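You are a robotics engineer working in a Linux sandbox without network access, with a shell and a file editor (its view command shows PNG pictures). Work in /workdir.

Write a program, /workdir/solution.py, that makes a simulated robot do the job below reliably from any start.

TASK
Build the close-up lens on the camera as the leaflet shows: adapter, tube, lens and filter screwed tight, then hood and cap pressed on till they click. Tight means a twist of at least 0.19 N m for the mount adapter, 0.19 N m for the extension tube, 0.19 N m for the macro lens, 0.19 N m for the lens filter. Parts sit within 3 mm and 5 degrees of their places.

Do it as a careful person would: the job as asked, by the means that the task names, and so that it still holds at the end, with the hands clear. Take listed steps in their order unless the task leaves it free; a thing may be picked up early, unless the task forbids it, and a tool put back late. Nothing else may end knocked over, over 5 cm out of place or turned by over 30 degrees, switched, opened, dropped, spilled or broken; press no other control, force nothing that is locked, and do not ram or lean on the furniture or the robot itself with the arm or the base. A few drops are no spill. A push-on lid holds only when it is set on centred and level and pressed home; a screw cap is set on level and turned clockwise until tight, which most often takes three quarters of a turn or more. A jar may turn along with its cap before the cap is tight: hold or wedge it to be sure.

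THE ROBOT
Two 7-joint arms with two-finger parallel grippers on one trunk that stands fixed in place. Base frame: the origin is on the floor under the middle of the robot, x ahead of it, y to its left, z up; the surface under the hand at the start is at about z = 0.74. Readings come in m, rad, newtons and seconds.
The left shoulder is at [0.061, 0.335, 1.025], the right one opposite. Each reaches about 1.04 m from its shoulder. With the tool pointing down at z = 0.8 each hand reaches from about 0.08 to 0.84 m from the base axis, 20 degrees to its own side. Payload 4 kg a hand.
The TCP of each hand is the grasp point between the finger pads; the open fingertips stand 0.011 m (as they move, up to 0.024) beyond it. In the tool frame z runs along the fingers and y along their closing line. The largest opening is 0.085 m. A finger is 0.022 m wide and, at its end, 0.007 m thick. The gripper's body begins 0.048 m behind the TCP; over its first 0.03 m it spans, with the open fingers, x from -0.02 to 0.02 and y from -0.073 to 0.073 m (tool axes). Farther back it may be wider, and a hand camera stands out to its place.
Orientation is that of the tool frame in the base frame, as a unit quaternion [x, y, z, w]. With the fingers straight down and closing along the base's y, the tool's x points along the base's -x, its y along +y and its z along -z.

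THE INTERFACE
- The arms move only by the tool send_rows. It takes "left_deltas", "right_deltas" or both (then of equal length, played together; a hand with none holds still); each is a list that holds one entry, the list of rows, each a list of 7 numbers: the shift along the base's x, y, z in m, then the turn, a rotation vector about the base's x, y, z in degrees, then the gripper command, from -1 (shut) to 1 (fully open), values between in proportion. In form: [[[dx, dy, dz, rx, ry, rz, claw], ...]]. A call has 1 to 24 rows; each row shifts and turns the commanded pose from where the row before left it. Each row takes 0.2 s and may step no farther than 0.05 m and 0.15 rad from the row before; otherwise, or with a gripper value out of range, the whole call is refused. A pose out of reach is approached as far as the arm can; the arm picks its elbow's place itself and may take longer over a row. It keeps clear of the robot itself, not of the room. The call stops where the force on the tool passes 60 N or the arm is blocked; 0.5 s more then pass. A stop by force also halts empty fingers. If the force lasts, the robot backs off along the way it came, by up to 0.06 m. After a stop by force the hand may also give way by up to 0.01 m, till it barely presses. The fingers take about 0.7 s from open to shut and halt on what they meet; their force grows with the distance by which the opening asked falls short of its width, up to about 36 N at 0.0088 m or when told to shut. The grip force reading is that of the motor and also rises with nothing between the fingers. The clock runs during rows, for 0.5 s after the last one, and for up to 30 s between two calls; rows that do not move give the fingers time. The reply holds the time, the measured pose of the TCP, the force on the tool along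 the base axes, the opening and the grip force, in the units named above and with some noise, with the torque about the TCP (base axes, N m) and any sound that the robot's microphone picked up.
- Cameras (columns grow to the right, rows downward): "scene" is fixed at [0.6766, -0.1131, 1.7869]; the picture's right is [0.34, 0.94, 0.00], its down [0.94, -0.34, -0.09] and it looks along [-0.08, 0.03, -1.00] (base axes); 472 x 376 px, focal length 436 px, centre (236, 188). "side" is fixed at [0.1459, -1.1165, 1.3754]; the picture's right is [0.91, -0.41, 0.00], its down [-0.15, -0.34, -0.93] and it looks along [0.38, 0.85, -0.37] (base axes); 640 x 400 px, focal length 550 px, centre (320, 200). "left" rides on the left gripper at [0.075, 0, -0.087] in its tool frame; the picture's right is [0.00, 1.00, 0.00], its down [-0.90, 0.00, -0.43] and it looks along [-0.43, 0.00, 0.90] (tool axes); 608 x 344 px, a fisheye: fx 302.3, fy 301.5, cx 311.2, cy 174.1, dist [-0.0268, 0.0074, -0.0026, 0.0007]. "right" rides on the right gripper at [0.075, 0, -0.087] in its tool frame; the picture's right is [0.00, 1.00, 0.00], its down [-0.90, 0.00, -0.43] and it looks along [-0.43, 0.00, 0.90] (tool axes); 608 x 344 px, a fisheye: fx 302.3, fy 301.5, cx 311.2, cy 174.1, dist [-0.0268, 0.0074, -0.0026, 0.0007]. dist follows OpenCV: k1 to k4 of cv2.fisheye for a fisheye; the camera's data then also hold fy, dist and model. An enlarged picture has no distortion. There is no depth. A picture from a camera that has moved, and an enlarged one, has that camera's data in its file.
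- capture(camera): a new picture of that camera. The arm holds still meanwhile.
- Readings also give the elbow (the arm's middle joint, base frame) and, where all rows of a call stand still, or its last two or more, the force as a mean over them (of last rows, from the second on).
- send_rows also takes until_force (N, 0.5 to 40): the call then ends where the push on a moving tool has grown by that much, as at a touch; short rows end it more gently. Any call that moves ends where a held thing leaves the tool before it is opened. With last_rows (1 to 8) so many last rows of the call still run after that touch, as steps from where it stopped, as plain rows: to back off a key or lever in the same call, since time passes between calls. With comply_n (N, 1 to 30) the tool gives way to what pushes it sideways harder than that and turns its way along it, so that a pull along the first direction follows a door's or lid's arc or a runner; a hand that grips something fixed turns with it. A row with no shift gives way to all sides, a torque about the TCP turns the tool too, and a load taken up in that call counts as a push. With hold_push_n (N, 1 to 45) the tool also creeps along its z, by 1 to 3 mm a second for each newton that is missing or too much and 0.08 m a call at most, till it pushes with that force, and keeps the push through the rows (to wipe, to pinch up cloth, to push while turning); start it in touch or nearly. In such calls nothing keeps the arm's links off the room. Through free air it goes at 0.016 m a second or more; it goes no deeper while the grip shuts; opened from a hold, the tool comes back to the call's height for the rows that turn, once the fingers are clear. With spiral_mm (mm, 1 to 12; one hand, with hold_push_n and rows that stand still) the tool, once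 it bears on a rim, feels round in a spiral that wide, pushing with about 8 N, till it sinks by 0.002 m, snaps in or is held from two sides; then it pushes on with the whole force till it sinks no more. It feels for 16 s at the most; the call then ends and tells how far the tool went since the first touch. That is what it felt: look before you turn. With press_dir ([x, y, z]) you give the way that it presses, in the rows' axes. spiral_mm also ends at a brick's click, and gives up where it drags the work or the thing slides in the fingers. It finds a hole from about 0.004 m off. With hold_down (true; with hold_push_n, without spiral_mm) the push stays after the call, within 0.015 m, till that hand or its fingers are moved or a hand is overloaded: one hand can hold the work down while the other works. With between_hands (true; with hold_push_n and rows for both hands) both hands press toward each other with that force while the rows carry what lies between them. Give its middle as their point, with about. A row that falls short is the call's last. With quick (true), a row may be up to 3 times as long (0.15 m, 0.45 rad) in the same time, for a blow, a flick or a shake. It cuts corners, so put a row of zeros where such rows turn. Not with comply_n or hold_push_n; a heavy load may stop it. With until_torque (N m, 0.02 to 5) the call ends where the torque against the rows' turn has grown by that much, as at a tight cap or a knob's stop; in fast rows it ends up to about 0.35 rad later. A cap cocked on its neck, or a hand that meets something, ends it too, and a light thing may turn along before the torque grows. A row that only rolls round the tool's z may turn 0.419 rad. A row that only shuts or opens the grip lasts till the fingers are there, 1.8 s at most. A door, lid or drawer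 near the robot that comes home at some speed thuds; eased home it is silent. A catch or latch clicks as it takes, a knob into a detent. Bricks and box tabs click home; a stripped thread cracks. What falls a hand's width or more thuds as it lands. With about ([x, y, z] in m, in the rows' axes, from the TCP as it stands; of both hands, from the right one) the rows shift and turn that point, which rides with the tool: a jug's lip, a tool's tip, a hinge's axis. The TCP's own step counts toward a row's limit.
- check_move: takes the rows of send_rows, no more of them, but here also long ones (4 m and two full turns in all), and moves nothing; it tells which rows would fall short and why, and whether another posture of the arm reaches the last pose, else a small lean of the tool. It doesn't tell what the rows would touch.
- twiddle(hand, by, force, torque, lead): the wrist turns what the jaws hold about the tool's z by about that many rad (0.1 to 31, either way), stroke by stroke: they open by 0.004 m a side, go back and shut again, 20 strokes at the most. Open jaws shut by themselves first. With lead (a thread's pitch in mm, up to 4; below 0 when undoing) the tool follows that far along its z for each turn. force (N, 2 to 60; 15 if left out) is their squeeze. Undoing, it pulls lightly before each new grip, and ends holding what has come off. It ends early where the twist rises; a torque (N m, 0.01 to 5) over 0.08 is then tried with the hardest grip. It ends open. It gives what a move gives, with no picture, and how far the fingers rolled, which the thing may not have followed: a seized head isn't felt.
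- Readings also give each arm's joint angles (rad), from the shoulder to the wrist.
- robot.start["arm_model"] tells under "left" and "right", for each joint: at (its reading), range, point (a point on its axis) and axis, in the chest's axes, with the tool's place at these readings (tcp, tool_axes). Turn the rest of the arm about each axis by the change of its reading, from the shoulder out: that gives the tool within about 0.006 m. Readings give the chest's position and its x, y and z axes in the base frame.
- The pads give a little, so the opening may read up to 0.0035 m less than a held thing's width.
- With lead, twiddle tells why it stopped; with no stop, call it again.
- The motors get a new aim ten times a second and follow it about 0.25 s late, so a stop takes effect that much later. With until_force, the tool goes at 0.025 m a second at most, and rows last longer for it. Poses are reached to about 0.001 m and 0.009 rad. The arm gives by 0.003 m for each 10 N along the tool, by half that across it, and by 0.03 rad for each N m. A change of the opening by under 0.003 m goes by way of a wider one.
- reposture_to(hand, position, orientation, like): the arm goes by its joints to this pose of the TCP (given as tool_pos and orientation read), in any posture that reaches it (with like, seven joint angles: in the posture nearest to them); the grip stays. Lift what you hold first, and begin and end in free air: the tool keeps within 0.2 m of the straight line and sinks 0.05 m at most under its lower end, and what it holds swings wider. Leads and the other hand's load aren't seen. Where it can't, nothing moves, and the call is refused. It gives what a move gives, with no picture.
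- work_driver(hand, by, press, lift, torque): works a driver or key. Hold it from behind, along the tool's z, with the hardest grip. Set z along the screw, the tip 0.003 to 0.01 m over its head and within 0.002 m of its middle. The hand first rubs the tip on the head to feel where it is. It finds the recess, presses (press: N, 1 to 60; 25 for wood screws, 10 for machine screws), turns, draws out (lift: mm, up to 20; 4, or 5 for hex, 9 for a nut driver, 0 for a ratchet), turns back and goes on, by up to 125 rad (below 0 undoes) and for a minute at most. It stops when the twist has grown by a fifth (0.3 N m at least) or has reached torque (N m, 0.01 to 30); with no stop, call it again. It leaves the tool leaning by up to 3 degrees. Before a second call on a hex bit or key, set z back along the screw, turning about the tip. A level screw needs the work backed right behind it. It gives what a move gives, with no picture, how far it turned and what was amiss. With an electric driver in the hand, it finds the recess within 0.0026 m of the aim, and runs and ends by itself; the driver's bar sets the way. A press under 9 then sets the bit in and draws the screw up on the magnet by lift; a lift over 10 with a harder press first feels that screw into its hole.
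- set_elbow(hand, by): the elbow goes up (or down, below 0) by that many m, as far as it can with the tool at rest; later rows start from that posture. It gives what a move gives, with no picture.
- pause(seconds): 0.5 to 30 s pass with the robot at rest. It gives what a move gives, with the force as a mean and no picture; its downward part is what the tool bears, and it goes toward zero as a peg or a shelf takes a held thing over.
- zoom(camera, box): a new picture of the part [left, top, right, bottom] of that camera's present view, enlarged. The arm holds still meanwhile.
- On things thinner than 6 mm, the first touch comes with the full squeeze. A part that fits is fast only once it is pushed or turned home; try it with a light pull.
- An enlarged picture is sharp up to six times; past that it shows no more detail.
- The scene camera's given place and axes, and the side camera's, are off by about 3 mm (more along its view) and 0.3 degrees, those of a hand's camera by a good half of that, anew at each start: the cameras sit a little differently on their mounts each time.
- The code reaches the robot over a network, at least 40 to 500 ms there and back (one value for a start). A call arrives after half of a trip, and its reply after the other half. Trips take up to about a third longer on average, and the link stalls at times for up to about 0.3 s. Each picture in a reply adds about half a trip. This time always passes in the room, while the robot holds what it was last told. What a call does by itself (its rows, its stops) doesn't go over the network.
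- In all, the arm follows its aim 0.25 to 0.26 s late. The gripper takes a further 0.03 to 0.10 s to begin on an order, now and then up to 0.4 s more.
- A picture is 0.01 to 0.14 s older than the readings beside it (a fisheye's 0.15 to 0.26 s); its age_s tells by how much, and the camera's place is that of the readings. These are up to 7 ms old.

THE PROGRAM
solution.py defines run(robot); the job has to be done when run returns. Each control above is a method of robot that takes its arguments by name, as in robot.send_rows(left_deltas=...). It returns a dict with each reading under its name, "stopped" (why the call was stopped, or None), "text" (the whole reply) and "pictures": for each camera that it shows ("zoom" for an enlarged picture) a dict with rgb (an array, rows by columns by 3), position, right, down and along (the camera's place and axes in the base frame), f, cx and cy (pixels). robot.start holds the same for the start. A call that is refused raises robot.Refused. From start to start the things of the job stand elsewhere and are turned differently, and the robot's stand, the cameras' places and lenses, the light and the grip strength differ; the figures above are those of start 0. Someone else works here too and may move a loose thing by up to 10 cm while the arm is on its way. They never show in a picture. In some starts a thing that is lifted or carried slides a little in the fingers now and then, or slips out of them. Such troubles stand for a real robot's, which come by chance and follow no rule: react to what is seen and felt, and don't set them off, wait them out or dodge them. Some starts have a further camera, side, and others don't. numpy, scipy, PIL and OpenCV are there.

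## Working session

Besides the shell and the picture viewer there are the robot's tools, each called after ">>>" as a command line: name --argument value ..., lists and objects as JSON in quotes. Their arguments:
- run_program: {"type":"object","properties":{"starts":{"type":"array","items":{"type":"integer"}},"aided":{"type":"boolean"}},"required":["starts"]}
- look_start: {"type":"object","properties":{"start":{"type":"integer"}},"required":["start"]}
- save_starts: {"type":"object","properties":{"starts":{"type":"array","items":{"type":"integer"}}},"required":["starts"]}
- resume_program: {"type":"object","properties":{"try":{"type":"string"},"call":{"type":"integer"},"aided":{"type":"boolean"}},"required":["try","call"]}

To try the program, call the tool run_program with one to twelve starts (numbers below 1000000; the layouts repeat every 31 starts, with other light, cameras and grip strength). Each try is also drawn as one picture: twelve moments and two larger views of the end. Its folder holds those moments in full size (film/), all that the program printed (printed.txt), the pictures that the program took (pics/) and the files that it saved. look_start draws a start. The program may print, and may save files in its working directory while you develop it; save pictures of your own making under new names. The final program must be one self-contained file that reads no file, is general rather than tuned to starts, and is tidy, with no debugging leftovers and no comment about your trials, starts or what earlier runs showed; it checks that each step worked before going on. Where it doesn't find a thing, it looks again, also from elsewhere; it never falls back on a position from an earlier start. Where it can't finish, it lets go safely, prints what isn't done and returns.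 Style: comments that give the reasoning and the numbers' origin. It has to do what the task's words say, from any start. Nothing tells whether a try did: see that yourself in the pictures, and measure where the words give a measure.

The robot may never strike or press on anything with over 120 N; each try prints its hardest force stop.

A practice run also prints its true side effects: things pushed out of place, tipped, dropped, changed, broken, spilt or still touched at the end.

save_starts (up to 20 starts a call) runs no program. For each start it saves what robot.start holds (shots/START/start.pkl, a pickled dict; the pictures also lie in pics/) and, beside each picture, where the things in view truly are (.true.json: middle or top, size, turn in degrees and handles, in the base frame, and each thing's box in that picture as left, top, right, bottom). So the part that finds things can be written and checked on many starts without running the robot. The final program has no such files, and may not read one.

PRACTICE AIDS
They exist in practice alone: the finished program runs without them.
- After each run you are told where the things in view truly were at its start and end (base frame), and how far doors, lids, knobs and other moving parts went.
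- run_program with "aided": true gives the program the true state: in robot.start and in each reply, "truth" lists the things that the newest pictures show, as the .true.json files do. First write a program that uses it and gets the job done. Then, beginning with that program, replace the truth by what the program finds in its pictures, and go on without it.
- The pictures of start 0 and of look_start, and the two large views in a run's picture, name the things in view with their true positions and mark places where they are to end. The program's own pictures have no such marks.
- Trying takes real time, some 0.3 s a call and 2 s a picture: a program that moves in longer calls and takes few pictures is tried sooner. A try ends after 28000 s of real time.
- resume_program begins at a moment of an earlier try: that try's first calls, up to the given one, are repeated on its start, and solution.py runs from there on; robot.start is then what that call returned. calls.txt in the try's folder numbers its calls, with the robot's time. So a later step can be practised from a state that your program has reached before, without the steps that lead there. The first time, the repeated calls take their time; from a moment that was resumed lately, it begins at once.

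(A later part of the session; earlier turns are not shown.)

>>> run_program --starts '[2,5,6,7,10,11,12,14,15,19,30]' --aided true

```text
start 2: the program ran to its end; ended at 802 s after 355 calls; force stops 0; side effects: none; picture: runs/017_start2/film.png
truly, at the start (base frame, m): mount adapter middle [0.451, 0.087, 0.749], turned 122.0 degrees; extension tube middle [0.715, -0.004, 0.767], turned -126.0 degrees; macro lens middle [0.559, -0.059, 0.782], turned -50.0 degrees; lens filter middle [0.728, 0.28, 0.755], turned -89.0 degrees; lens hood middle [0.732, 0.084, 0.763], turned -93.0 degrees; hood cap middle [0.715, -0.102, 0.758], turned 100.0 degrees; studio camera middle [0.609, 0.092, 0.775], turned -90.0 degrees; lens parts board middle [0.6, 0.08, 0.761], turned -90.0 degrees
truly, at the end (base frame, m): mount adapter middle [0.404, 0.084, 0.749], turned 174.0 degrees; extension tube middle [0.715, -0.004, 0.767], turned -126.0 degrees; macro lens middle [0.405, 0.239, 0.771], turned 170.0 degrees; lens filter middle [0.406, -0.081, 0.746], turned 172.0 degrees; lens hood middle [0.732, 0.084, 0.763], turned -93.0 degrees; hood cap middle [0.403, -0.24, 0.747], turned 39.0 degrees; red t-shirt middle [0.594, -0.489, 0.774]; yellow t-shirt middle [0.585, 0.659, 0.774]
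harness filter the lens filter is not squarely between the fingers
Setback: the lens filter is not squarely between the fingers
Setback: the lens filter is not squarely between the fingers
harness cap the hood cap is not squarely between the fingers

start 5: the program ran to its end; ended at 1261 s after 503 calls; force stops 0; side effects: none; picture: runs/017_start5/film.png
truly, at the start (base frame, m): mount adapter middle [0.456, 0.146, 0.752], turned 49.0 degrees; extension tube middle [0.698, 0.254, 0.767], turned -88.0 degrees; macro lens middle [0.647, -0.175, 0.782], turned -144.0 degrees; lens filter middle [0.566, 0.199, 0.757], turned -52.0 degrees; lens hood middle [0.74, 0.114, 0.761], turned -122.0 degrees; hood cap middle [0.544, -0.132, 0.758], turned -99.0 degrees; studio camera middle [0.609, -0.008, 0.775], turned -90.0 degrees; lens parts board middle [0.6, -0.02, 0.761], turned -90.0 degrees
truly, at the end (base frame, m): mount adapter middle [0.595, -0.02, 0.801], turned 49.0 degrees; extension tube middle [0.595, -0.02, 0.822], turned 72.0 degrees; macro lens middle [0.595, -0.02, 0.865], turned -122.0 degrees; lens filter middle [0.595, -0.02, 0.899], turned -168.0 degrees; lens hood middle [0.595, -0.02, 0.917], turned -113.0 degrees; hood cap middle [0.595, -0.02, 0.936], turned 142.0 degrees; yellow t-shirt middle [0.585, 0.559, 0.774]; red t-shirt middle [0.594, -0.589, 0.774]
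The mount adapter is on.
The extension tube is on.
The macro lens is on.
Setback: the lens filter is no longer where it was
The lens filter is on.
The lens hood is on.
Setback: the hood cap is not all the way down
Setback: the hood cap is not all the way down
The hood cap is on.
JOB DONE 2

start 6: the program ran to its end; ended at 1174 s after 461 calls; force stops 0; side effects: none; picture: runs/017_start6/film.png
truly, at the start (base frame, m): mount adapter middle [0.5, -0.171, 0.76], turned 16.0 degrees; extension tube middle [0.46, 0.114, 0.762], turned -9.0 degrees; macro lens middle [0.707, -0.22, 0.782], turned 33.0 degrees; lens filter middle [0.642, 0.133, 0.757], turned 74.0 degrees; lens hood middle [0.709, -0.081, 0.766], turned -62.0 degrees; hood cap middle [0.609, -0.256, 0.758], turned -144.0 degrees; studio camera middle [0.609, -0.058, 0.775], turned -90.0 degrees; lens parts board middle [0.6, -0.07, 0.761], turned -90.0 degrees
truly, at the end (base frame, m): mount adapter middle [0.597, -0.069, 0.801], turned 36.0 degrees; extension tube middle [0.597, -0.069, 0.822], turned -171.0 degrees; macro lens middle [0.597, -0.069, 0.865], turned 59.0 degrees; lens filter middle [0.597, -0.069, 0.899], turned 153.0 degrees; lens hood middle [0.597, -0.069, 0.916], turned -92.0 degrees; hood cap middle [0.597, -0.069, 0.935], turned -147.0 degrees; yellow t-shirt middle [0.585, 0.509, 0.774]; red t-shirt middle [0.594, -0.639, 0.774]
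The mount adapter is on.
The extension tube is on.
The macro lens is on.
The lens filter is on.
The lens hood is on.
Setback: the hood cap is not all the way down
Setback: the hood cap is not all the way down
The hood cap is on.
JOB DONE 2

start 7: the program ran to its end; ended at 1250 s after 458 calls; force stops 0; side effects: none; picture: runs/017_start7/film.png
truly, at the start (base frame, m): mount adapter middle [0.635, -0.075, 0.76], turned 137.0 degrees; extension tube middle [0.514, 0.173, 0.763], turned 19.0 degrees; macro lens middle [0.543, -0.039, 0.782], turned 89.0 degrees; lens filter middle [0.78, 0.033, 0.754], turned -116.0 degrees; lens hood middle [0.551, 0.057, 0.766], turned 100.0 degrees; hood cap middle [0.721, -0.142, 0.758], turned -86.0 degrees; studio camera middle [0.659, 0.042, 0.775], turned -90.0 degrees; lens parts board middle [0.65, 0.03, 0.761], turned -90.0 degrees
truly, at the end (base frame, m): mount adapter middle [0.646, 0.03, 0.801], turned -172.0 degrees; extension tube middle [0.646, 0.03, 0.822], turned -141.0 degrees; macro lens middle [0.646, 0.03, 0.865], turned 147.0 degrees; lens filter middle [0.646, 0.03, 0.899], turned 163.0 degrees; lens hood middle [0.646, 0.03, 0.916], turned -110.0 degrees; hood cap middle [0.645, 0.031, 0.935], turned -146.0 degrees; red t-shirt middle [0.644, -0.539, 0.774]; yellow t-shirt middle [0.635, 0.61, 0.774]
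The mount adapter is on.
The extension tube is on.
The macro lens is on.
The lens filter is on.
The lens hood is on.
The hood cap is on.
JOB DONE 2

start 10: the program ran to its end; ended at 1372 s after 514 calls; force stops 0; side effects: none; picture: runs/017_start10/film.png
truly, at the start (base frame, m): mount adapter middle [0.5, -0.232, 0.749], turned 91.0 degrees; extension tube middle [0.76, -0.172, 0.767], turned 47.0 degrees; macro lens middle [0.549, -0.051, 0.782], turned 111.0 degrees; lens filter middle [0.526, 0.204, 0.756], turned 106.0 degrees; lens hood middle [0.752, 0.131, 0.766], turned 25.0 degrees; hood cap middle [0.537, -0.149, 0.758], turned -34.0 degrees; studio camera middle [0.659, -0.058, 0.775], turned -90.0 degrees; lens parts board middle [0.65, -0.07, 0.761], turned -90.0 degrees
truly, at the end (base frame, m): mount adapter middle [0.646, -0.07, 0.801], turned 80.0 degrees; extension tube middle [0.646, -0.07, 0.822], turned -7.0 degrees; macro lens middle [0.646, -0.07, 0.865], turned 2.0 degrees; lens filter middle [0.646, -0.07, 0.899], turned -42.0 degrees; lens hood middle [0.646, -0.07, 0.916], turned 45.0 degrees; hood cap middle [0.646, -0.07, 0.935], turned -134.0 degrees; yellow t-shirt middle [0.635, 0.51, 0.774]
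The mount adapter is on.
Setback: the extension tube slipped out of the right hand
The extension tube is on.
The macro lens is on.
The lens filter is on.
The lens hood is on.
Setback: the hood cap is not all the way down
Setback: the hood cap is not all the way down
The hood cap is on.
JOB DONE 2

start 11: the program ran to its end; ended at 1243 s after 461 calls; force stops 0; side effects: none; picture: runs/017_start11/film.png
truly, at the start (base frame, m): mount adapter middle [0.744, -0.102, 0.752], turned 154.0 degrees; extension tube middle [0.46, 0.043, 0.762], turned 15.0 degrees; macro lens middle [0.558, -0.272, 0.782], turned -13.0 degrees; lens filter middle [0.476, 0.156, 0.756], turned -138.0 degrees; lens hood middle [0.504, 0.271, 0.766], turned -152.0 degrees; hood cap middle [0.542, -0.143, 0.758], turned 170.0 degrees; studio camera middle [0.609, -0.008, 0.775], turned -90.0 degrees; lens parts board middle [0.6, -0.02, 0.761], turned -90.0 degrees; red t-shirt middle [0.594, -0.589, 0.774]
truly, at the end (base frame, m): mount adapter middle [0.596, -0.02, 0.801], turned 155.0 degrees; extension tube middle [0.596, -0.02, 0.822], turned -167.0 degrees; macro lens middle [0.596, -0.02, 0.865], turned -114.0 degrees; lens filter middle [0.596, -0.02, 0.899], turned 37.0 degrees; lens hood middle [0.596, -0.02, 0.916], turned 170.0 degrees; hood cap middle [0.597, -0.02, 0.935], turned -50.0 degrees; yellow t-shirt middle [0.585, 0.559, 0.774]; red t-shirt middle [0.594, -0.589, 0.774]
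The mount adapter is on.
The extension tube is on.
The macro lens is on.
The lens filter is on.
The lens hood is on.
The hood cap is on.
JOB DONE 2

start 12: the program ran to its end; ended at 1317 s after 467 calls; force stops 0; side effects: none; picture: runs/017_start12/film.png
truly, at the start (base frame, m): mount adapter middle [0.467, -0.047, 0.756], turned 155.0 degrees; extension tube middle [0.743, 0.327, 0.759], turned -55.0 degrees; macro lens middle [0.453, -0.148, 0.776], turned -94.0 degrees; lens filter middle [0.589, 0.268, 0.757], turned 135.0 degrees; lens hood middle [0.707, 0.191, 0.766], turned 15.0 degrees; hood cap middle [0.637, -0.055, 0.758], turned 136.0 degrees; studio camera middle [0.609, 0.092, 0.775], turned -90.0 degrees; lens parts board middle [0.6, 0.08, 0.761], turned -90.0 degrees; red t-shirt middle [0.594, -0.489, 0.774]
truly, at the end (base frame, m): mount adapter middle [0.595, 0.08, 0.801], turned 153.0 degrees; extension tube middle [0.595, 0.08, 0.822], turned -56.0 degrees; macro lens middle [0.595, 0.08, 0.865], turned -70.0 degrees; lens filter middle [0.595, 0.08, 0.899], turned 68.0 degrees; lens hood middle [0.595, 0.08, 0.916], turned -165.0 degrees; hood cap middle [0.595, 0.08, 0.935], turned -4.0 degrees; red t-shirt middle [0.594, -0.489, 0.774]; yellow t-shirt middle [0.585, 0.659, 0.774]
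The mount adapter is on.
The extension tube is on.
The macro lens is on.
The lens filter is on.
The lens hood is on.
The hood cap is on.
JOB DONE 2

start 14: the program ran to its end; ended at 1377 s after 499 calls; force stops 0; side effects: none; picture: runs/017_start14/film.png
truly, at the start (base frame, m): mount adapter middle [0.649, -0.106, 0.76], turned 36.0 degrees; extension tube middle [0.677, 0.342, 0.767], turned 46.0 degrees; macro lens middle [0.485, -0.128, 0.782], turned -92.0 degrees; lens filter middle [0.546, 0.422, 0.746], turned 179.0 degrees; lens hood middle [0.492, 0.152, 0.766], turned 21.0 degrees; hood cap middle [0.498, -0.004, 0.758], turned 4.0 degrees; studio camera middle [0.609, 0.092, 0.775], turned -90.0 degrees; lens parts board middle [0.6, 0.08, 0.761], turned -90.0 degrees; close-up lens leaflet middle [0.868, -0.026, 0.873], turned -93.0 degrees; red t-shirt middle [0.594, -0.49, 0.774]
truly, at the end (base frame, m): mount adapter middle [0.596, 0.08, 0.801], turned -32.0 degrees; extension tube middle [0.596, 0.08, 0.822], turned -118.0 degrees; macro lens middle [0.596, 0.08, 0.865], turned 178.0 degrees; lens filter middle [0.596, 0.08, 0.899], turned 118.0 degrees; lens hood middle [0.596, 0.08, 0.916], turned -8.0 degrees; hood cap middle [0.596, 0.08, 0.935], turned -46.0 degrees; red t-shirt middle [0.594, -0.49, 0.774]; yellow t-shirt middle [0.585, 0.659, 0.774]
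The mount adapter is on.
The extension tube is on.
The macro lens is on.
Setback: the lens filter slipped out of the left hand
The lens filter is on.
The lens hood is on.
The hood cap is on.
JOB DONE 2

start 15: the program ran to its end; ended at 1224 s after 459 calls; force stops 0; side effects: none; picture: runs/017_start15/film.png
truly, at the start (base frame, m): mount adapter middle [0.671, 0.249, 0.76], turned -42.0 degrees; extension tube middle [0.761, -0.013, 0.767], turned -30.0 degrees; macro lens middle [0.625, -0.146, 0.782], turned -39.0 degrees; lens filter middle [0.678, 0.329, 0.757], turned -179.0 degrees; lens hood middle [0.787, 0.289, 0.762], turned -120.0 degrees; hood cap middle [0.505, 0.04, 0.75], turned 35.0 degrees; studio camera middle [0.659, 0.092, 0.775], turned -90.0 degrees; lens parts board middle [0.65, 0.08, 0.761], turned -90.0 degrees
truly, at the end (base frame, m): mount adapter middle [0.646, 0.08, 0.801], turned 148.0 degrees; extension tube middle [0.646, 0.08, 0.822], turned -54.0 degrees; macro lens middle [0.646, 0.08, 0.865], turned -163.0 degrees; lens filter middle [0.646, 0.08, 0.899], turned -50.0 degrees; lens hood middle [0.646, 0.08, 0.916], turned -121.0 degrees; hood cap middle [0.646, 0.081, 0.935], turned -118.0 degrees; red t-shirt middle [0.644, -0.49, 0.774]
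The mount adapter is on.
The extension tube is on.
The macro lens is on.
The lens filter is on.
The lens hood is on.
The hood cap is on.
JOB DONE 2

start 19: the program ran to its end; ended at 1338 s after 546 calls; force stops 0; side effects: none; picture: runs/017_start19/film.png
truly, at the start (base frame, m): mount adapter middle [0.467, -0.11, 0.756], turned -176.0 degrees; extension tube middle [0.732, 0.089, 0.763], turned 162.0 degrees; macro lens middle [0.759, 0.173, 0.777], turned 95.0 degrees; lens filter middle [0.664, 0.303, 0.757], turned 1.0 degrees; lens hood middle [0.46, 0.274, 0.761], turned 13.0 degrees; hood cap middle [0.595, -0.144, 0.758], turned 46.0 degrees; studio camera middle [0.609, 0.092, 0.775], turned -90.0 degrees; lens parts board middle [0.6, 0.08, 0.761], turned -90.0 degrees
truly, at the end (base frame, m): mount adapter middle [0.596, 0.081, 0.801], turned -147.0 degrees; extension tube middle [0.596, 0.081, 0.822], turned 36.0 degrees; macro lens middle [0.596, 0.081, 0.865], turned -7.0 degrees; lens filter middle [0.596, 0.081, 0.899], turned -140.0 degrees; lens hood middle [0.596, 0.081, 0.916], turned -148.0 degrees; hood cap middle [0.597, 0.081, 0.935], turned 100.0 degrees; red t-shirt middle [0.594, -0.49, 0.774]; yellow t-shirt middle [0.585, 0.659, 0.774]
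The mount adapter is on.
The extension tube is on.
The macro lens is on.
The lens filter is on.
The lens hood is on.
Setback: the hood cap is not all the way down
Setback: the hood cap is not all the way down
Setback: the hood cap is not all the way down
Setback: the hood cap is not all the way down
Setback: the hood cap is not all the way down
Setback: the hood cap is not all the way down
Setback: the hood cap is not all the way down
Setback: the hood cap is not all the way down
Setback: the hood cap is not all the way down
Setback: the hood cap is not all the way down
Setback: the hood cap is not all the way down
Setback: the hood cap is not all the way down
Setback: the hood cap is not all the way down
The hood cap is on.
JOB DONE 2

start 30: the program ran to its end; ended at 1443 s after 494 calls; force stops 0; side effects: none; picture: runs/017_start30/film.png
truly, at the start (base frame, m): mount adapter middle [0.725, 0.13, 0.759], turned -38.0 degrees; extension tube middle [0.68, 0.33, 0.767], turned -175.0 degrees; macro lens middle [0.596, -0.173, 0.782], turned 66.0 degrees; lens filter middle [0.691, -0.037, 0.757], turned -108.0 degrees; lens hood middle [0.487, 0.14, 0.766], turned 93.0 degrees; hood cap middle [0.458, -0.001, 0.753], turned -178.0 degrees; studio camera middle [0.609, 0.092, 0.775], turned -90.0 degrees; lens parts board middle [0.6, 0.08, 0.761], turned -90.0 degrees
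truly, at the end (base frame, m): mount adapter middle [0.596, 0.079, 0.801], turned -155.0 degrees; extension tube middle [0.596, 0.079, 0.822], turned 143.0 degrees; macro lens middle [0.596, 0.079, 0.865], turned -15.0 degrees; lens filter middle [0.596, 0.079, 0.899], turned -39.0 degrees; lens hood middle [0.596, 0.079, 0.916], turned 3.0 degrees; hood cap middle [0.596, 0.079, 0.935], turned 32.0 degrees; red t-shirt middle [0.594, -0.49, 0.774]; yellow t-shirt middle [0.585, 0.659, 0.774]
The mount adapter is on.
Setback: the extension tube is no longer where it was
The extension tube is on.
The macro lens is on.
The lens filter is on.
The lens hood is on.
Setback: the hood cap is not all the way down
The hood cap is on.
JOB DONE 2
```

```bash
cd /workdir/runs; for s in 7 19; do echo "=== $s"; awk '/> set_down/{last=NR} {l[NR]=$0} END{for(i=last;i<=NR;i++) print l[i]}' 017_start$s/log.txt | grep -E "until_force': [^5]|heard|JOB|RAMP|LIFT|AFTER|locate ->|approach ->|fit cap.*\[0.002|press|!" | cut -c1-215 | head -70; done
```

```text
=== 7
1055.8       . r 15 {'until_force': 3} [645.2  30.6 957.9] t13.6 F [ 0.6  0.2 -0.1] M [ 0.01 -0.02  0.01] w55.4 j [ 0.8  0.1  1.2 -0. ] d [ 0.3 -0.2  4.5] stopped in row 13 (right hand): the force on the tool change
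1074.1  = locate -> (646.2 30.8 935.3 tilt 0.6 az 22) TRUE [646  31 935] tilt 0 3s
1074.1   > press  cap (646.2 30.8 935.3 tilt 0.6 az 22)
1081.8      = fit cap (646.2 30.8 935.3 tilt 0.6 az 22) [pic91] [0.002, 0.002, 0.0003] 1 -> ((646.2 30.3 934.9 tilt 0.5 az 175) 0.7178) TRUE [646  31 935] tilt 0 
1084.6      = fit cap (646.2 30.3 934.9 tilt 0.5 az 175) [pic92] [0.002, 0.002, 0.0003] 1 -> ((646.2 30.3 935.0 tilt 0.5 az -161) 0.6241) TRUE [646  31 935] tilt 0 
1086.1     = approach -> (646.2 30.3 935.0 tilt 0.5 az -161) TRUE [646  31 935] tilt 0 
1088.8      . l 24 {'until_force': 7} [645.2  31.1 965.6] t0.1 F [-0.7  0.   1. ] M [-0.01  0.01 -0.02] w0.2 j [ 1.  -0.   1.6  0.4] d [-1.   0.8 18. ] stopped in row 11 (left hand): the force on the tool changed by
1099.1   = locate -> (646.5 30.5 934.7 tilt 0.1 az 107) TRUE [646  31 935] tilt 0 2s
1099.1  JOB DONE 2
1106.1    = fit cap (646.5 30.5 933.3 tilt 0.0 az 0) [pic95] [0.002, 0.002, 0.0003] 1 -> ((646.2 30.5 934.8 tilt 0.3 az -156) 0.7193) TRUE [646  31 935] tilt 0 
1108.8    = fit cap (646.2 30.5 934.8 tilt 0.3 az -156) [pic96] [0.002, 0.002, 0.0003] 1 -> ((646.2 30.3 935.1 tilt 0.3 az 170) 0.5989) TRUE [646  31 935] tilt 0 
1110.3   = approach -> (646.2 30.3 935.1 tilt 0.3 az 170) TRUE [646  31 935] tilt 0 
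1113.5    . l 24 {'until_force': 12} [647.2  30.7 965.6] t0.6 F [-0.1 -0.3  1.3] M [0.04 0.03 0.04] w0.1 j [ 0.9 -0.   1.6  0.4] d [ 1.   0.4 28.8] stopped in row 13 (left hand): the force on the tool changed by as 
1118.0    . l 24 {'until_force': 16} [644.7  30.7 965.6] t0.3 F [-0.8  0.3  1.1] M [ 0.02 -0.01  0.03] w0.1 j [ 1.  -0.   1.6  0.4] d [-1.5  0.4 28.8] stopped in row 13 (left hand): the force on the tool changed by 
1122.8    . l 24 {'until_force': 20} [648.1  29.3 965.7] t0.4 F [ 0.2 -0.6  0.7] M [0.03 0.05 0.04] w0.1 j [ 1.  -0.   1.6  0.4] d [ 1.9 -1.  28.9] stopped in row 15 (left hand): the force on the tool changed by as 
1128.2    . l 24 {'until_force': 25} [645.9  31.3 965.6] t0.1 F [-0.4 -0.2  2.5] M [0.02 0.03 0.  ] w0.1 j [ 1.  -0.   1.6  0.4] d [-0.3  1.  28.8] stopped in row 18 (left hand): the force on the tool changed by as 
1134.0    . l 24 {'until_force': 30} [646.7  30.5 965.6] t0.2 F [-0.2 -0.3  1.7] M [ 0.01  0.01 -0.02] w0.1 j [ 1.  -0.   1.6  0.4] d [ 0.5  0.2 28.8] stopped in row 20 (left hand): the force on the tool changed by 
1140.6    . l 24 {'until_force': 36} [646.2  29.7 965.9] t0.7 F [-3.1  0.6  4.1] M [0.01 0.08 0.  ] w0.1 j [ 0.9 -0.   1.6  0.4] d [-0.  -0.6 29.1] stopped in row 24 (left hand): the force on the tool changed by as 
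1141.8  RAMP 36 2
1151.5  = locate -> (646.7 30.8 934.9 tilt 0.5 az -41) TRUE [646  31 935] tilt 0 
1157.9    = fit cap (646.7 30.8 934.9 tilt 0.5 az -41) [pic99] [0.002, 0.002, 0.0003] 1 -> ((646.6 30.3 934.8 tilt 0.4 az -164) 0.9058) TRUE [646  31 935] tilt 0 
1160.8    = fit cap (646.6 30.3 934.8 tilt 0.4 az -164) [pic100] [0.002, 0.002, 0.0003] 1 -> ((646.5 30.0 935.0 tilt 0.4 az -164) 0.884) TRUE [646  31 935] tilt 0 
1160.8   = approach -> (646.5 30.0 935.0 tilt 0.4 az -164) TRUE [646  31 935] tilt 0 
1164.2    . l 4 {'until_force': 10} [646.8  29.9 953.7] t0.2 F [ 0.7 -0.5 -1.3] M [ 0.04 -0.07 -0.04] w55.5 j [ 1.  -0.   1.6  0.4] d [ 0.3 -0.1 -1.6] 
1165.9    . l 8 {'until_force': 3} [646.3  30.  953.7] t0.2 F [ 0.7 -0.3  0.3] M [0.05 0.01 0.  ] w55.5 j [ 1.  -0.   1.6  0.4] d [-0.2 -0.   3.9] stopped in row 6 (left hand): the force on the tool changed by as mu
1165.9  LIFT 1.5 2 1
1167.5    . l 5 {'until_force': 10} [646.8  30.  956. ] t0.3 F [-0.3 -0.4 -0.3] M [ 0.02 -0.02 -0.02] w55.5 j [ 1.  -0.   1.6  0.4] d [ 0.3 -0.  -0.3] 
1169.5    . l 9 {'until_force': 3} [647.   30.6 953.7] t0.0 F [-0.1 -0.1  0.3] M [-0.02 -0.02  0.02] w55.5 j [ 1.  -0.   1.6  0.4] d [0.5 0.6 3.9] stopped in row 7 (left hand): the force on the tool changed by as mu
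1169.5  LIFT 2.5 1 1
1171.5    . l 7 {'until_force': 10} [646.5  29.9 957. ] t0.1 F [ 1.8  0.5 -0.9] M [0.   0.   0.01] w55.5 j [ 1.  -0.   1.6  0.4] d [ 0.  -0.1 -0.8] 
1173.5    . l 10 {'until_force': 3} [646.5  30.4 953.5] t0.1 F [ 0.5 -0.9  0.2] M [ 0.   -0.01 -0.04] w55.5 j [ 1.  -0.   1.6  0.4] d [0.  0.4 3.7] stopped in row 7 (left hand): the force on the tool changed by as m
1173.5  LIFT 4 1 1
1175.9    . l 9 {'until_force': 10} [646.2  29.3 958.7] t0.1 F [-0.1  0.  -0.7] M [-0.03 -0.07 -0.03] w55.5 j [ 1.  -0.   1.6  0.4] d [-0.3 -0.7 -1.1] 
1178.2    . l 12 {'until_force': 3} [646.2  29.1 953.7] t0.1 F [1.1 0.5 0.2] M [ 0.05 -0.04  0.  ] w55.5 j [ 1.  -0.   1.6  0.4] d [-0.3 -0.9  3.9] stopped in row 8 (left hand): the force on the tool changed by as m
1178.2  LIFT 6 1 1
1181.2    . l 12 {'until_force': 10} [646.9  29.3 963.2] t0.3 F [ 0.3  0.5 -0.2] M [-0.01  0.   -0.03] w55.5 j [ 1.  -0.   1.6  0.4] d [ 0.4 -0.7  0.4] 
1184.6    . l 16 {'until_force': 3} [646.2  29.7 953.6] t0.3 F [ 0.2 -0.3  1.1] M [0.02 0.02 0.  ] w55.5 j [ 1.  -0.   1.6  0.4] d [-0.3 -0.3  3.8] stopped in row 14 (left hand): the force on the tool changed by as 
1184.6  LIFT 9 1 1
1187.2  AFTER 1
1196.2  = locate -> (646.3 30.6 934.3 tilt 1.0 az 24) TRUE [646  31 935] tilt 0 
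1203.1    = fit cap (646.3 30.6 934.3 tilt 1.0 az 24) [pic103] [0.002, 0.002, 0.0003] 1 -> ((645.9 30.3 934.9 tilt 0.3 az -159) 0.9048) TRUE [646  31 935] tilt 0 
1206.1    = fit cap (645.9 30.3 934.9 tilt 0.3 az -159) [pic104] [0.002, 0.002, 0.0003] 1 -> ((646.0 30.3 934.9 tilt 0.4 az -156) 0.8873) TRUE [646  31 935] tilt 0 
1207.5   = approach -> (646.0 30.3 934.9 tilt 0.4 az -156) TRUE [646  31 935] tilt 0 
1210.7    . l 4 {'until_force': 10} [646.   30.2 954.9] t0.1 F [ 0.9 -0.3  0.9] M [ 0.02 -0.01 -0.02] w55.5 j [ 1.  -0.   1.6  0.4] d [-0.  -0.1 -0.3] 
1212.1    . l 8 {'until_force': 3} [645.9  30.2 954.8] t0.1 F [-0.7 -1.   0.7] M [ 0.04  0.   -0.01] w55.5 j [ 1.  -0.   1.6  0.4] d [-0.1 -0.1  5.1] stopped in row 4 (left hand): the force on the tool changed by as
1212.1  LIFT 1.5 1 1
1213.5    . l 4 {'until_force': 10} [646.7  30.7 956.9] t0.1 F [-0.2 -0.7 -0.5] M [0.01 0.01 0.02] w55.5 j [ 1.  -0.   1.6  0.4] d [0.7 0.4 0.7] 
1215.2    . l 9 {'until_force': 3} [646.4  30.6 954.9] t0.1 F [0.7 0.2 1.4] M [ 0.03 -0.02  0.  ] w55.5 j [ 1.  -0.   1.6  0.4] d [0.4 0.3 5.2] stopped in row 6 (left hand): the force on the tool changed by as much 
1215.2  LIFT 2.5 1 1
1216.8    . l 5 {'until_force': 10} [645.9  30.2 957.8] t0.4 F [ 0.2 -0.4 -0.7] M [ 0.   -0.04 -0.03] w55.5 j [ 1.  -0.   1.6  0.4] d [-0.1 -0.1  0.1] 
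1218.8    . l 11 {'until_force': 3} [646.   30.5 954.8] t0.1 F [-0.6 -0.1  1.3] M [ 0.   -0.03  0.01] w55.5 j [ 1.  -0.   1.6  0.4] d [-0.   0.2  5.1] stopped in row 7 (left hand): the force on the tool changed by a
1218.8  LIFT 4 1 1
1220.8    . l 7 {'until_force': 10} [646.1  29.7 959.4] t0.2 F [ 0.1 -0.4 -0.5] M [0.02 0.02 0.03] w55.5 j [ 1.  -0.   1.6  0.4] d [ 0.1 -0.6 -0.3] 
1222.9    . l 12 {'until_force': 3} [646.1  30.  954.9] t0.1 F [ 0.4 -0.6  0.8] M [ 0.02 -0.01  0.01] w55.5 j [ 1.  -0.   1.6  0.4] d [ 0.1 -0.3  5.2] stopped in row 7 (left hand): the force on the tool changed by a
1222.9  LIFT 6 1 1
1225.5    . l 10 {'until_force': 10} [645.8  29.9 964.7] t0.4 F [ 0.4  0.4 -0.9] M [ 0.   -0.01 -0.01] w55.5 j [ 1.  -0.   1.6  0.4] d [-0.2 -0.4  2. ] 
1228.5    . l 16 {'until_force': 3} [645.7  30.  955. ] t0.4 F [0.7 0.  1. ] M [ 0.06 -0.04 -0.03] w55.5 j [ 1.  -0.   1.6  0.4] d [-0.3 -0.3  5.3] stopped in row 12 (left hand): the force on the tool changed by as 
1228.5  LIFT 9 1 1
1231.2  AFTER 1
1240.9  = locate -> (645.8 30.5 934.7 tilt 0.1 az -69) TRUE [645  31 935] tilt 0 2s
=== 19
1027.6       . l 14 {'until_force': 3} [597.3  79.4 957.5] t7.2 F [-0.2  1.7  0.6] M [ 0.08  0.04 -0.01] w55.6 j [ 0.7  0.1  1.2 -0.4] d [ 0.2 -1.5  3.9] stopped in row 9 (left hand): the force on the tool changed b
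1041.1  = locate -> (596.3 80.9 935.0 tilt 0.1 az -154) TRUE [596  80 935] tilt 0 2s
1041.1   > press  cap (596.3 80.9 935.0 tilt 0.1 az -154)
1046.5      = fit cap (596.3 80.9 935.0 tilt 0.1 az -154) [pic91] [0.002, 0.002, 0.0003] 1 -> ((596.5 80.6 934.7 tilt 0.4 az 176) 0.7332) TRUE [596  80 935] tilt 0 
1049.3      = fit cap (596.5 80.6 934.7 tilt 0.4 az 176) [pic92] [0.002, 0.002, 0.0003] 1 -> ((596.5 80.4 934.8 tilt 0.3 az -168) 0.6229) TRUE [596  80 935] tilt 0 
1050.6     = approach -> (596.5 80.4 934.8 tilt 0.3 az -168) TRUE [596  80 935] tilt 0 
1053.4      . l 24 {'until_force': 7} [596.7  80.1 965.8] t0.2 F [0.2 0.5 0.9] M [0.   0.03 0.02] w0.1 j [0.7 0.  1.4 0.3] d [ 0.2 -0.3 18.3] stopped in row 11 (left hand): the force on the tool changed by as much a
1064.5   = locate -> (596.6 80.8 935.3 tilt 0.1 az 5) TRUE [596  80 935] tilt 0 2s
1064.5  ! fasten Setback('the hood cap is not all the way down')
1074.8  = locate -> (596.7 80.6 934.8 tilt 0.2 az 126) TRUE [596  80 935] tilt 0 2s
1074.8  ! fasten Setback('the hood cap is not all the way down')
1085.1  = locate -> (596.6 80.7 934.8 tilt 0.1 az -125) TRUE [596  80 935] tilt 0 2s
1085.1  ! fasten Setback('the hood cap is not all the way down')
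1095.7  = locate -> (596.6 80.7 935.2 tilt 0.1 az -109) TRUE [596  80 935] tilt 0 2s
1095.7  ! fasten Setback('the hood cap is not all the way down')
1106.5  = locate -> (596.6 80.8 935.1 tilt 0.3 az -111) TRUE [596  80 935] tilt 0 2s
1106.5  ! fasten Setback('the hood cap is not all the way down')
1117.0  = locate -> (596.6 80.8 934.9 tilt 0.2 az -135) TRUE [596  80 935] tilt 0 2s
1117.0  ! fasten Setback('the hood cap is not all the way down')
1127.7  = locate -> (596.9 80.6 935.0 tilt 0.1 az 90) TRUE [596  80 935] tilt 0 2s
1127.7  ! fasten Setback('the hood cap is not all the way down')
1138.2  = locate -> (596.6 80.7 935.2 tilt 0.3 az -164) TRUE [596  80 935] tilt 0 
1138.2  ! fasten Setback('the hood cap is not all the way down')
1147.8  = locate -> (596.6 80.7 935.1 tilt 0.2 az -154) TRUE [596  80 935] tilt 0 
1147.8  ! fasten Setback('the hood cap is not all the way down')
1157.6  = locate -> (596.7 80.6 935.1 tilt 0.2 az 155) TRUE [596  80 935] tilt 0 
1157.6  ! fasten Setback('the hood cap is not all the way down')
1167.7  = locate -> (596.6 80.5 935.4 tilt 0.2 az -104) TRUE [596  80 935] tilt 0 
1167.7  ! fasten Setback('the hood cap is not all the way down')
1177.6  = locate -> (596.6 80.7 935.3 tilt 0.1 az -133) TRUE [596  80 935] tilt 0 
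1177.6  ! fasten Setback('the hood cap is not all the way down')
1187.5  = locate -> (596.6 80.7 935.1 tilt 0.2 az 132) TRUE [596  80 935] tilt 0 
1187.5  ! fasten Setback('the hood cap is not all the way down')
1197.3  = locate -> (596.7 80.6 934.6 tilt 0.0 az 48) TRUE [596  80 935] tilt 0 
1197.3  JOB DONE 2
1202.4    = fit cap (596.7 80.6 933.3 tilt 0.0 az 0) [pic121] [0.002, 0.002, 0.0003] 1 -> ((596.6 80.8 934.8 tilt 0.3 az -161) 0.6947) TRUE [596  80 935] tilt 0 
1205.1    = fit cap (596.6 80.8 934.8 tilt 0.3 az -161) [pic122] [0.002, 0.002, 0.0003] 1 -> ((596.6 80.5 934.9 tilt 0.3 az -178) 0.6125) TRUE [596  80 935] tilt 0 
1205.1   = approach -> (596.6 80.5 934.9 tilt 0.3 az -178) TRUE [596  80 935] tilt 0 
1208.0    . l 24 {'until_force': 12} [595.5  80.7 965.6] t0.5 F [-1.5  0.1  1.1] M [0.03 0.   0.02] w0.0 j [ 0.7 -0.   1.4  0.3] d [-1.1  0.2 29.1] stopped in row 11 (left hand): the force on the tool changed by as 
1212.0    . l 24 {'until_force': 16} [597.3  80.4 965.6] t0.2 F [-0.6  1.3  0.6] M [ 0.02 -0.02 -0.03] w0.0 j [ 0.7 -0.   1.4  0.3] d [ 0.7 -0.1 29.1] stopped in row 12 (left hand): the force on the tool changed by 
1216.6    . l 24 {'until_force': 20} [596.3  80.4 965.7] t0.3 F [0.  0.1 0.8] M [0.05 0.04 0.01] w0.0 j [ 0.7 -0.   1.4  0.3] d [-0.3 -0.1 29.2] stopped in row 14 (left hand): the force on the tool changed by as muc
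1221.4    . l 24 {'until_force': 25} [597.6  80.7 965.7] t0.3 F [-0.7  0.4  0.2] M [ 0.03 -0.01 -0.02] w0.0 j [ 0.7 -0.   1.4  0.3] d [ 1.   0.2 29.2] stopped in row 15 (left hand): the force on the tool changed by 
1227.0    . l 24 {'until_force': 30} [596.3  80.7 965.6] t0.4 F [-0.3  0.9  2.4] M [-0.02  0.    0.  ] w0.0 j [ 0.7 -0.   1.4  0.3] d [-0.3  0.2 29.1] stopped in row 19 (left hand): the force on the tool changed by 
1232.8    . l 24 {'until_force': 36} [596.5  80.8 965.6] t0.1 F [-1.   1.6  2.1] M [ 0.01  0.06 -0.01] w0.0 j [ 0.7 -0.   1.4  0.3] d [-0.1  0.3 29.1] stopped in row 21 (left hand): the force on the tool changed by 
1234.0  RAMP 36 2
1244.2  = locate -> (596.8 80.5 935.1 tilt 0.1 az -89) TRUE [597  80 935] tilt 0 
1250.1    = fit cap (596.8 80.5 935.1 tilt 0.1 az -89) [pic125] [0.002, 0.002, 0.0003] 1 -> ((597.1 80.5 935.2 tilt 0.3 az -177) 0.9056) TRUE [597  80 935] tilt 0 
1252.9    = fit cap (597.1 80.5 935.2 tilt 0.3 az -177) [pic126] [0.002, 0.002, 0.0003] 1 -> ((596.7 80.5 934.7 tilt 0.2 az -169) 0.8945) TRUE [597  80 935] tilt 0 
1254.3   = approach -> (596.7 80.5 934.7 tilt 0.2 az -169) TRUE [597  80 935] tilt 0 
1257.2    . l 4 {'until_force': 10} [596.   80.5 954.6] t0.1 F [-0.7  0.1  0.1] M [0.02 0.08 0.05] w56.1 j [ 0.7 -0.1  1.3  0.2] d [-0.7 -0.  -0.4] 
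1258.5    . l 8 {'until_force': 3} [596.3  80.4 954.6] t0.2 F [-0.5  1.   1. ] M [-0.02  0.    0.  ] w56.1 j [ 0.7 -0.1  1.3  0.2] d [-0.4 -0.1  5.1] stopped in row 4 (left hand): the force on the tool changed by as
1258.5  LIFT 1.5 2 2
1259.9    . l 4 {'until_force': 10} [596.6  81.4 956.4] t0.2 F [-0.6 -0.1 -0.2] M [ 0.01 -0.08  0.02] w56.1 j [ 0.7 -0.1  1.3  0.2] d [-0.1  0.9  0.4]  heard=pop
1261.5    . l 9 {'until_force': 3} [596.4  80.9 954.5] t0.0 F [-0.2  0.2  1.1] M [-0.01 -0.02 -0.01] w56.1 j [ 0.7 -0.1  1.3  0.2] d [-0.3  0.4  5. ] stopped in row 5 (left hand): the force on the tool changed by as
1261.5  LIFT 2.5 1 1
1263.3    . l 6 {'until_force': 10} [596.6  80.1 957.3] t0.0 F [-0.3  0.   0.1] M [ 0.02  0.   -0.02] w56.1 j [ 0.7 -0.1  1.4  0.2] d [-0.1 -0.4 -0.2] 
1264.8    . l 10 {'until_force': 3} [596.5  80.2 954.5] t0.1 F [-0.5  0.3  0. ] M [-0.01  0.01  0.02] w56.1 j [ 0.8 -0.1  1.3  0.2] d [-0.2 -0.3  5. ] stopped in row 5 (left hand): the force on the tool changed by a
1264.8  LIFT 4 1 1
1266.8    . l 7 {'until_force': 10} [596.9  81.4 958.5] t0.5 F [ 0.5  0.2 -1. ] M [0.01 0.02 0.01] w56.1 j [ 0.7 -0.1  1.4  0.2] d [ 0.2  0.9 -1. ] 
1268.2    . l 12 {'until_force': 3} [597.5  80.8 957.5] t0.2 F [-1.1 -0.9  0.9] M [-0.01  0.    0.02] w56.1 j [ 0.8 -0.1  1.4  0.2] d [0.8 0.3 8. ] stopped in row 5 (left hand): the force on the tool changed by as m
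1268.2  LIFT 6 1 1
1270.6    . l 8 {'until_force': 10} [597.4  81.6 962.6] t0.3 F [1.4 0.  0.1] M [ 0.01  0.   -0.02] w56.1 j [ 0.7 -0.1  1.4  0.2] d [0.7 1.1 0.1] 
1273.4    . l 16 {'until_force': 3} [596.8  80.9 954.6] t0.2 F [-0.6 -0.3  1.5] M [-0.04  0.07  0.  ] w56.1 j [ 0.8 -0.1  1.4  0.2] d [0.1 0.4 5.1] stopped in row 11 (left hand): the force on the tool changed by as 
1273.4  LIFT 9 1 1
1276.0  AFTER 1
1285.8  = locate -> (597.1 81.4 934.8 tilt 0.2 az -98) TRUE [597  81 935] tilt 0 
1292.4    = fit cap (597.1 81.4 934.8 tilt 0.2 az -98) [pic129] [0.002, 0.002, 0.0003] 1 -> ((597.0 81.1 934.7 tilt 0.3 az 171) 0.8916) TRUE [597  81 935] tilt 0 
1295.1    = fit cap (597.0 81.1 934.7 tilt 0.3 az 171) [pic130] [0.002, 0.002, 0.0003] 1 -> ((596.9 81.2 934.7 tilt 0.2 az -137) 0.9086) TRUE [597  81 935] tilt 0 
1296.5   = approach -> (596.9 81.2 934.7 tilt 0.2 az -137) TRUE [597  81 935] tilt 0 
1299.5    . l 4 {'until_force': 10} [595.8  81.3 955.2] t0.1 F [-0.7  0.  -0.1] M [-0.02  0.   -0.01] w55.9 j [ 0.7 -0.1  1.3  0.2] d [-1.1  0.1  0.1] 
```

```bash
cd /workdir && ls && ls runs | tail -30 && wc -l src/*.py && cat build.py
```

```text
build.py
dev
m.png
pics
runs
shots
show_truth.py
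solution.py
src
start0
014_start26
014_start3
014_start30
014_start4
014_start62
014_start7
014_start9
015_start0
015_start1
015_start13
015_start17
015_start2
015_start22
015_start26
015_start3
015_start4
015_start62
015_start9
016_start17
017_start10
017_start11
017_start12
017_start14
017_start15
017_start19
017_start2
017_start30
017_start5
017_start6
017_start7
   93 src/00_head.py
  124 src/10_parts.py
  140 src/20_vision.py
  140 src/30_site.py
  188 src/40_search.py
  242 src/50_hand.py
  150 src/60_plan.py
  517 src/70_job.py
 1594 total
import glob,sys
src=''.join(open(f).read() for f in sorted(glob.glob('/workdir/src/*.py'))).rstrip()+'\n'
open('/workdir/dev/sol.py','w').write(src)
if len(sys.argv)>1:
    if sys.argv[1]!='final': src+=open('/workdir/dev/%s.py'%sys.argv[1]).read()
    open('/workdir/solution.py','w').write(src)
```

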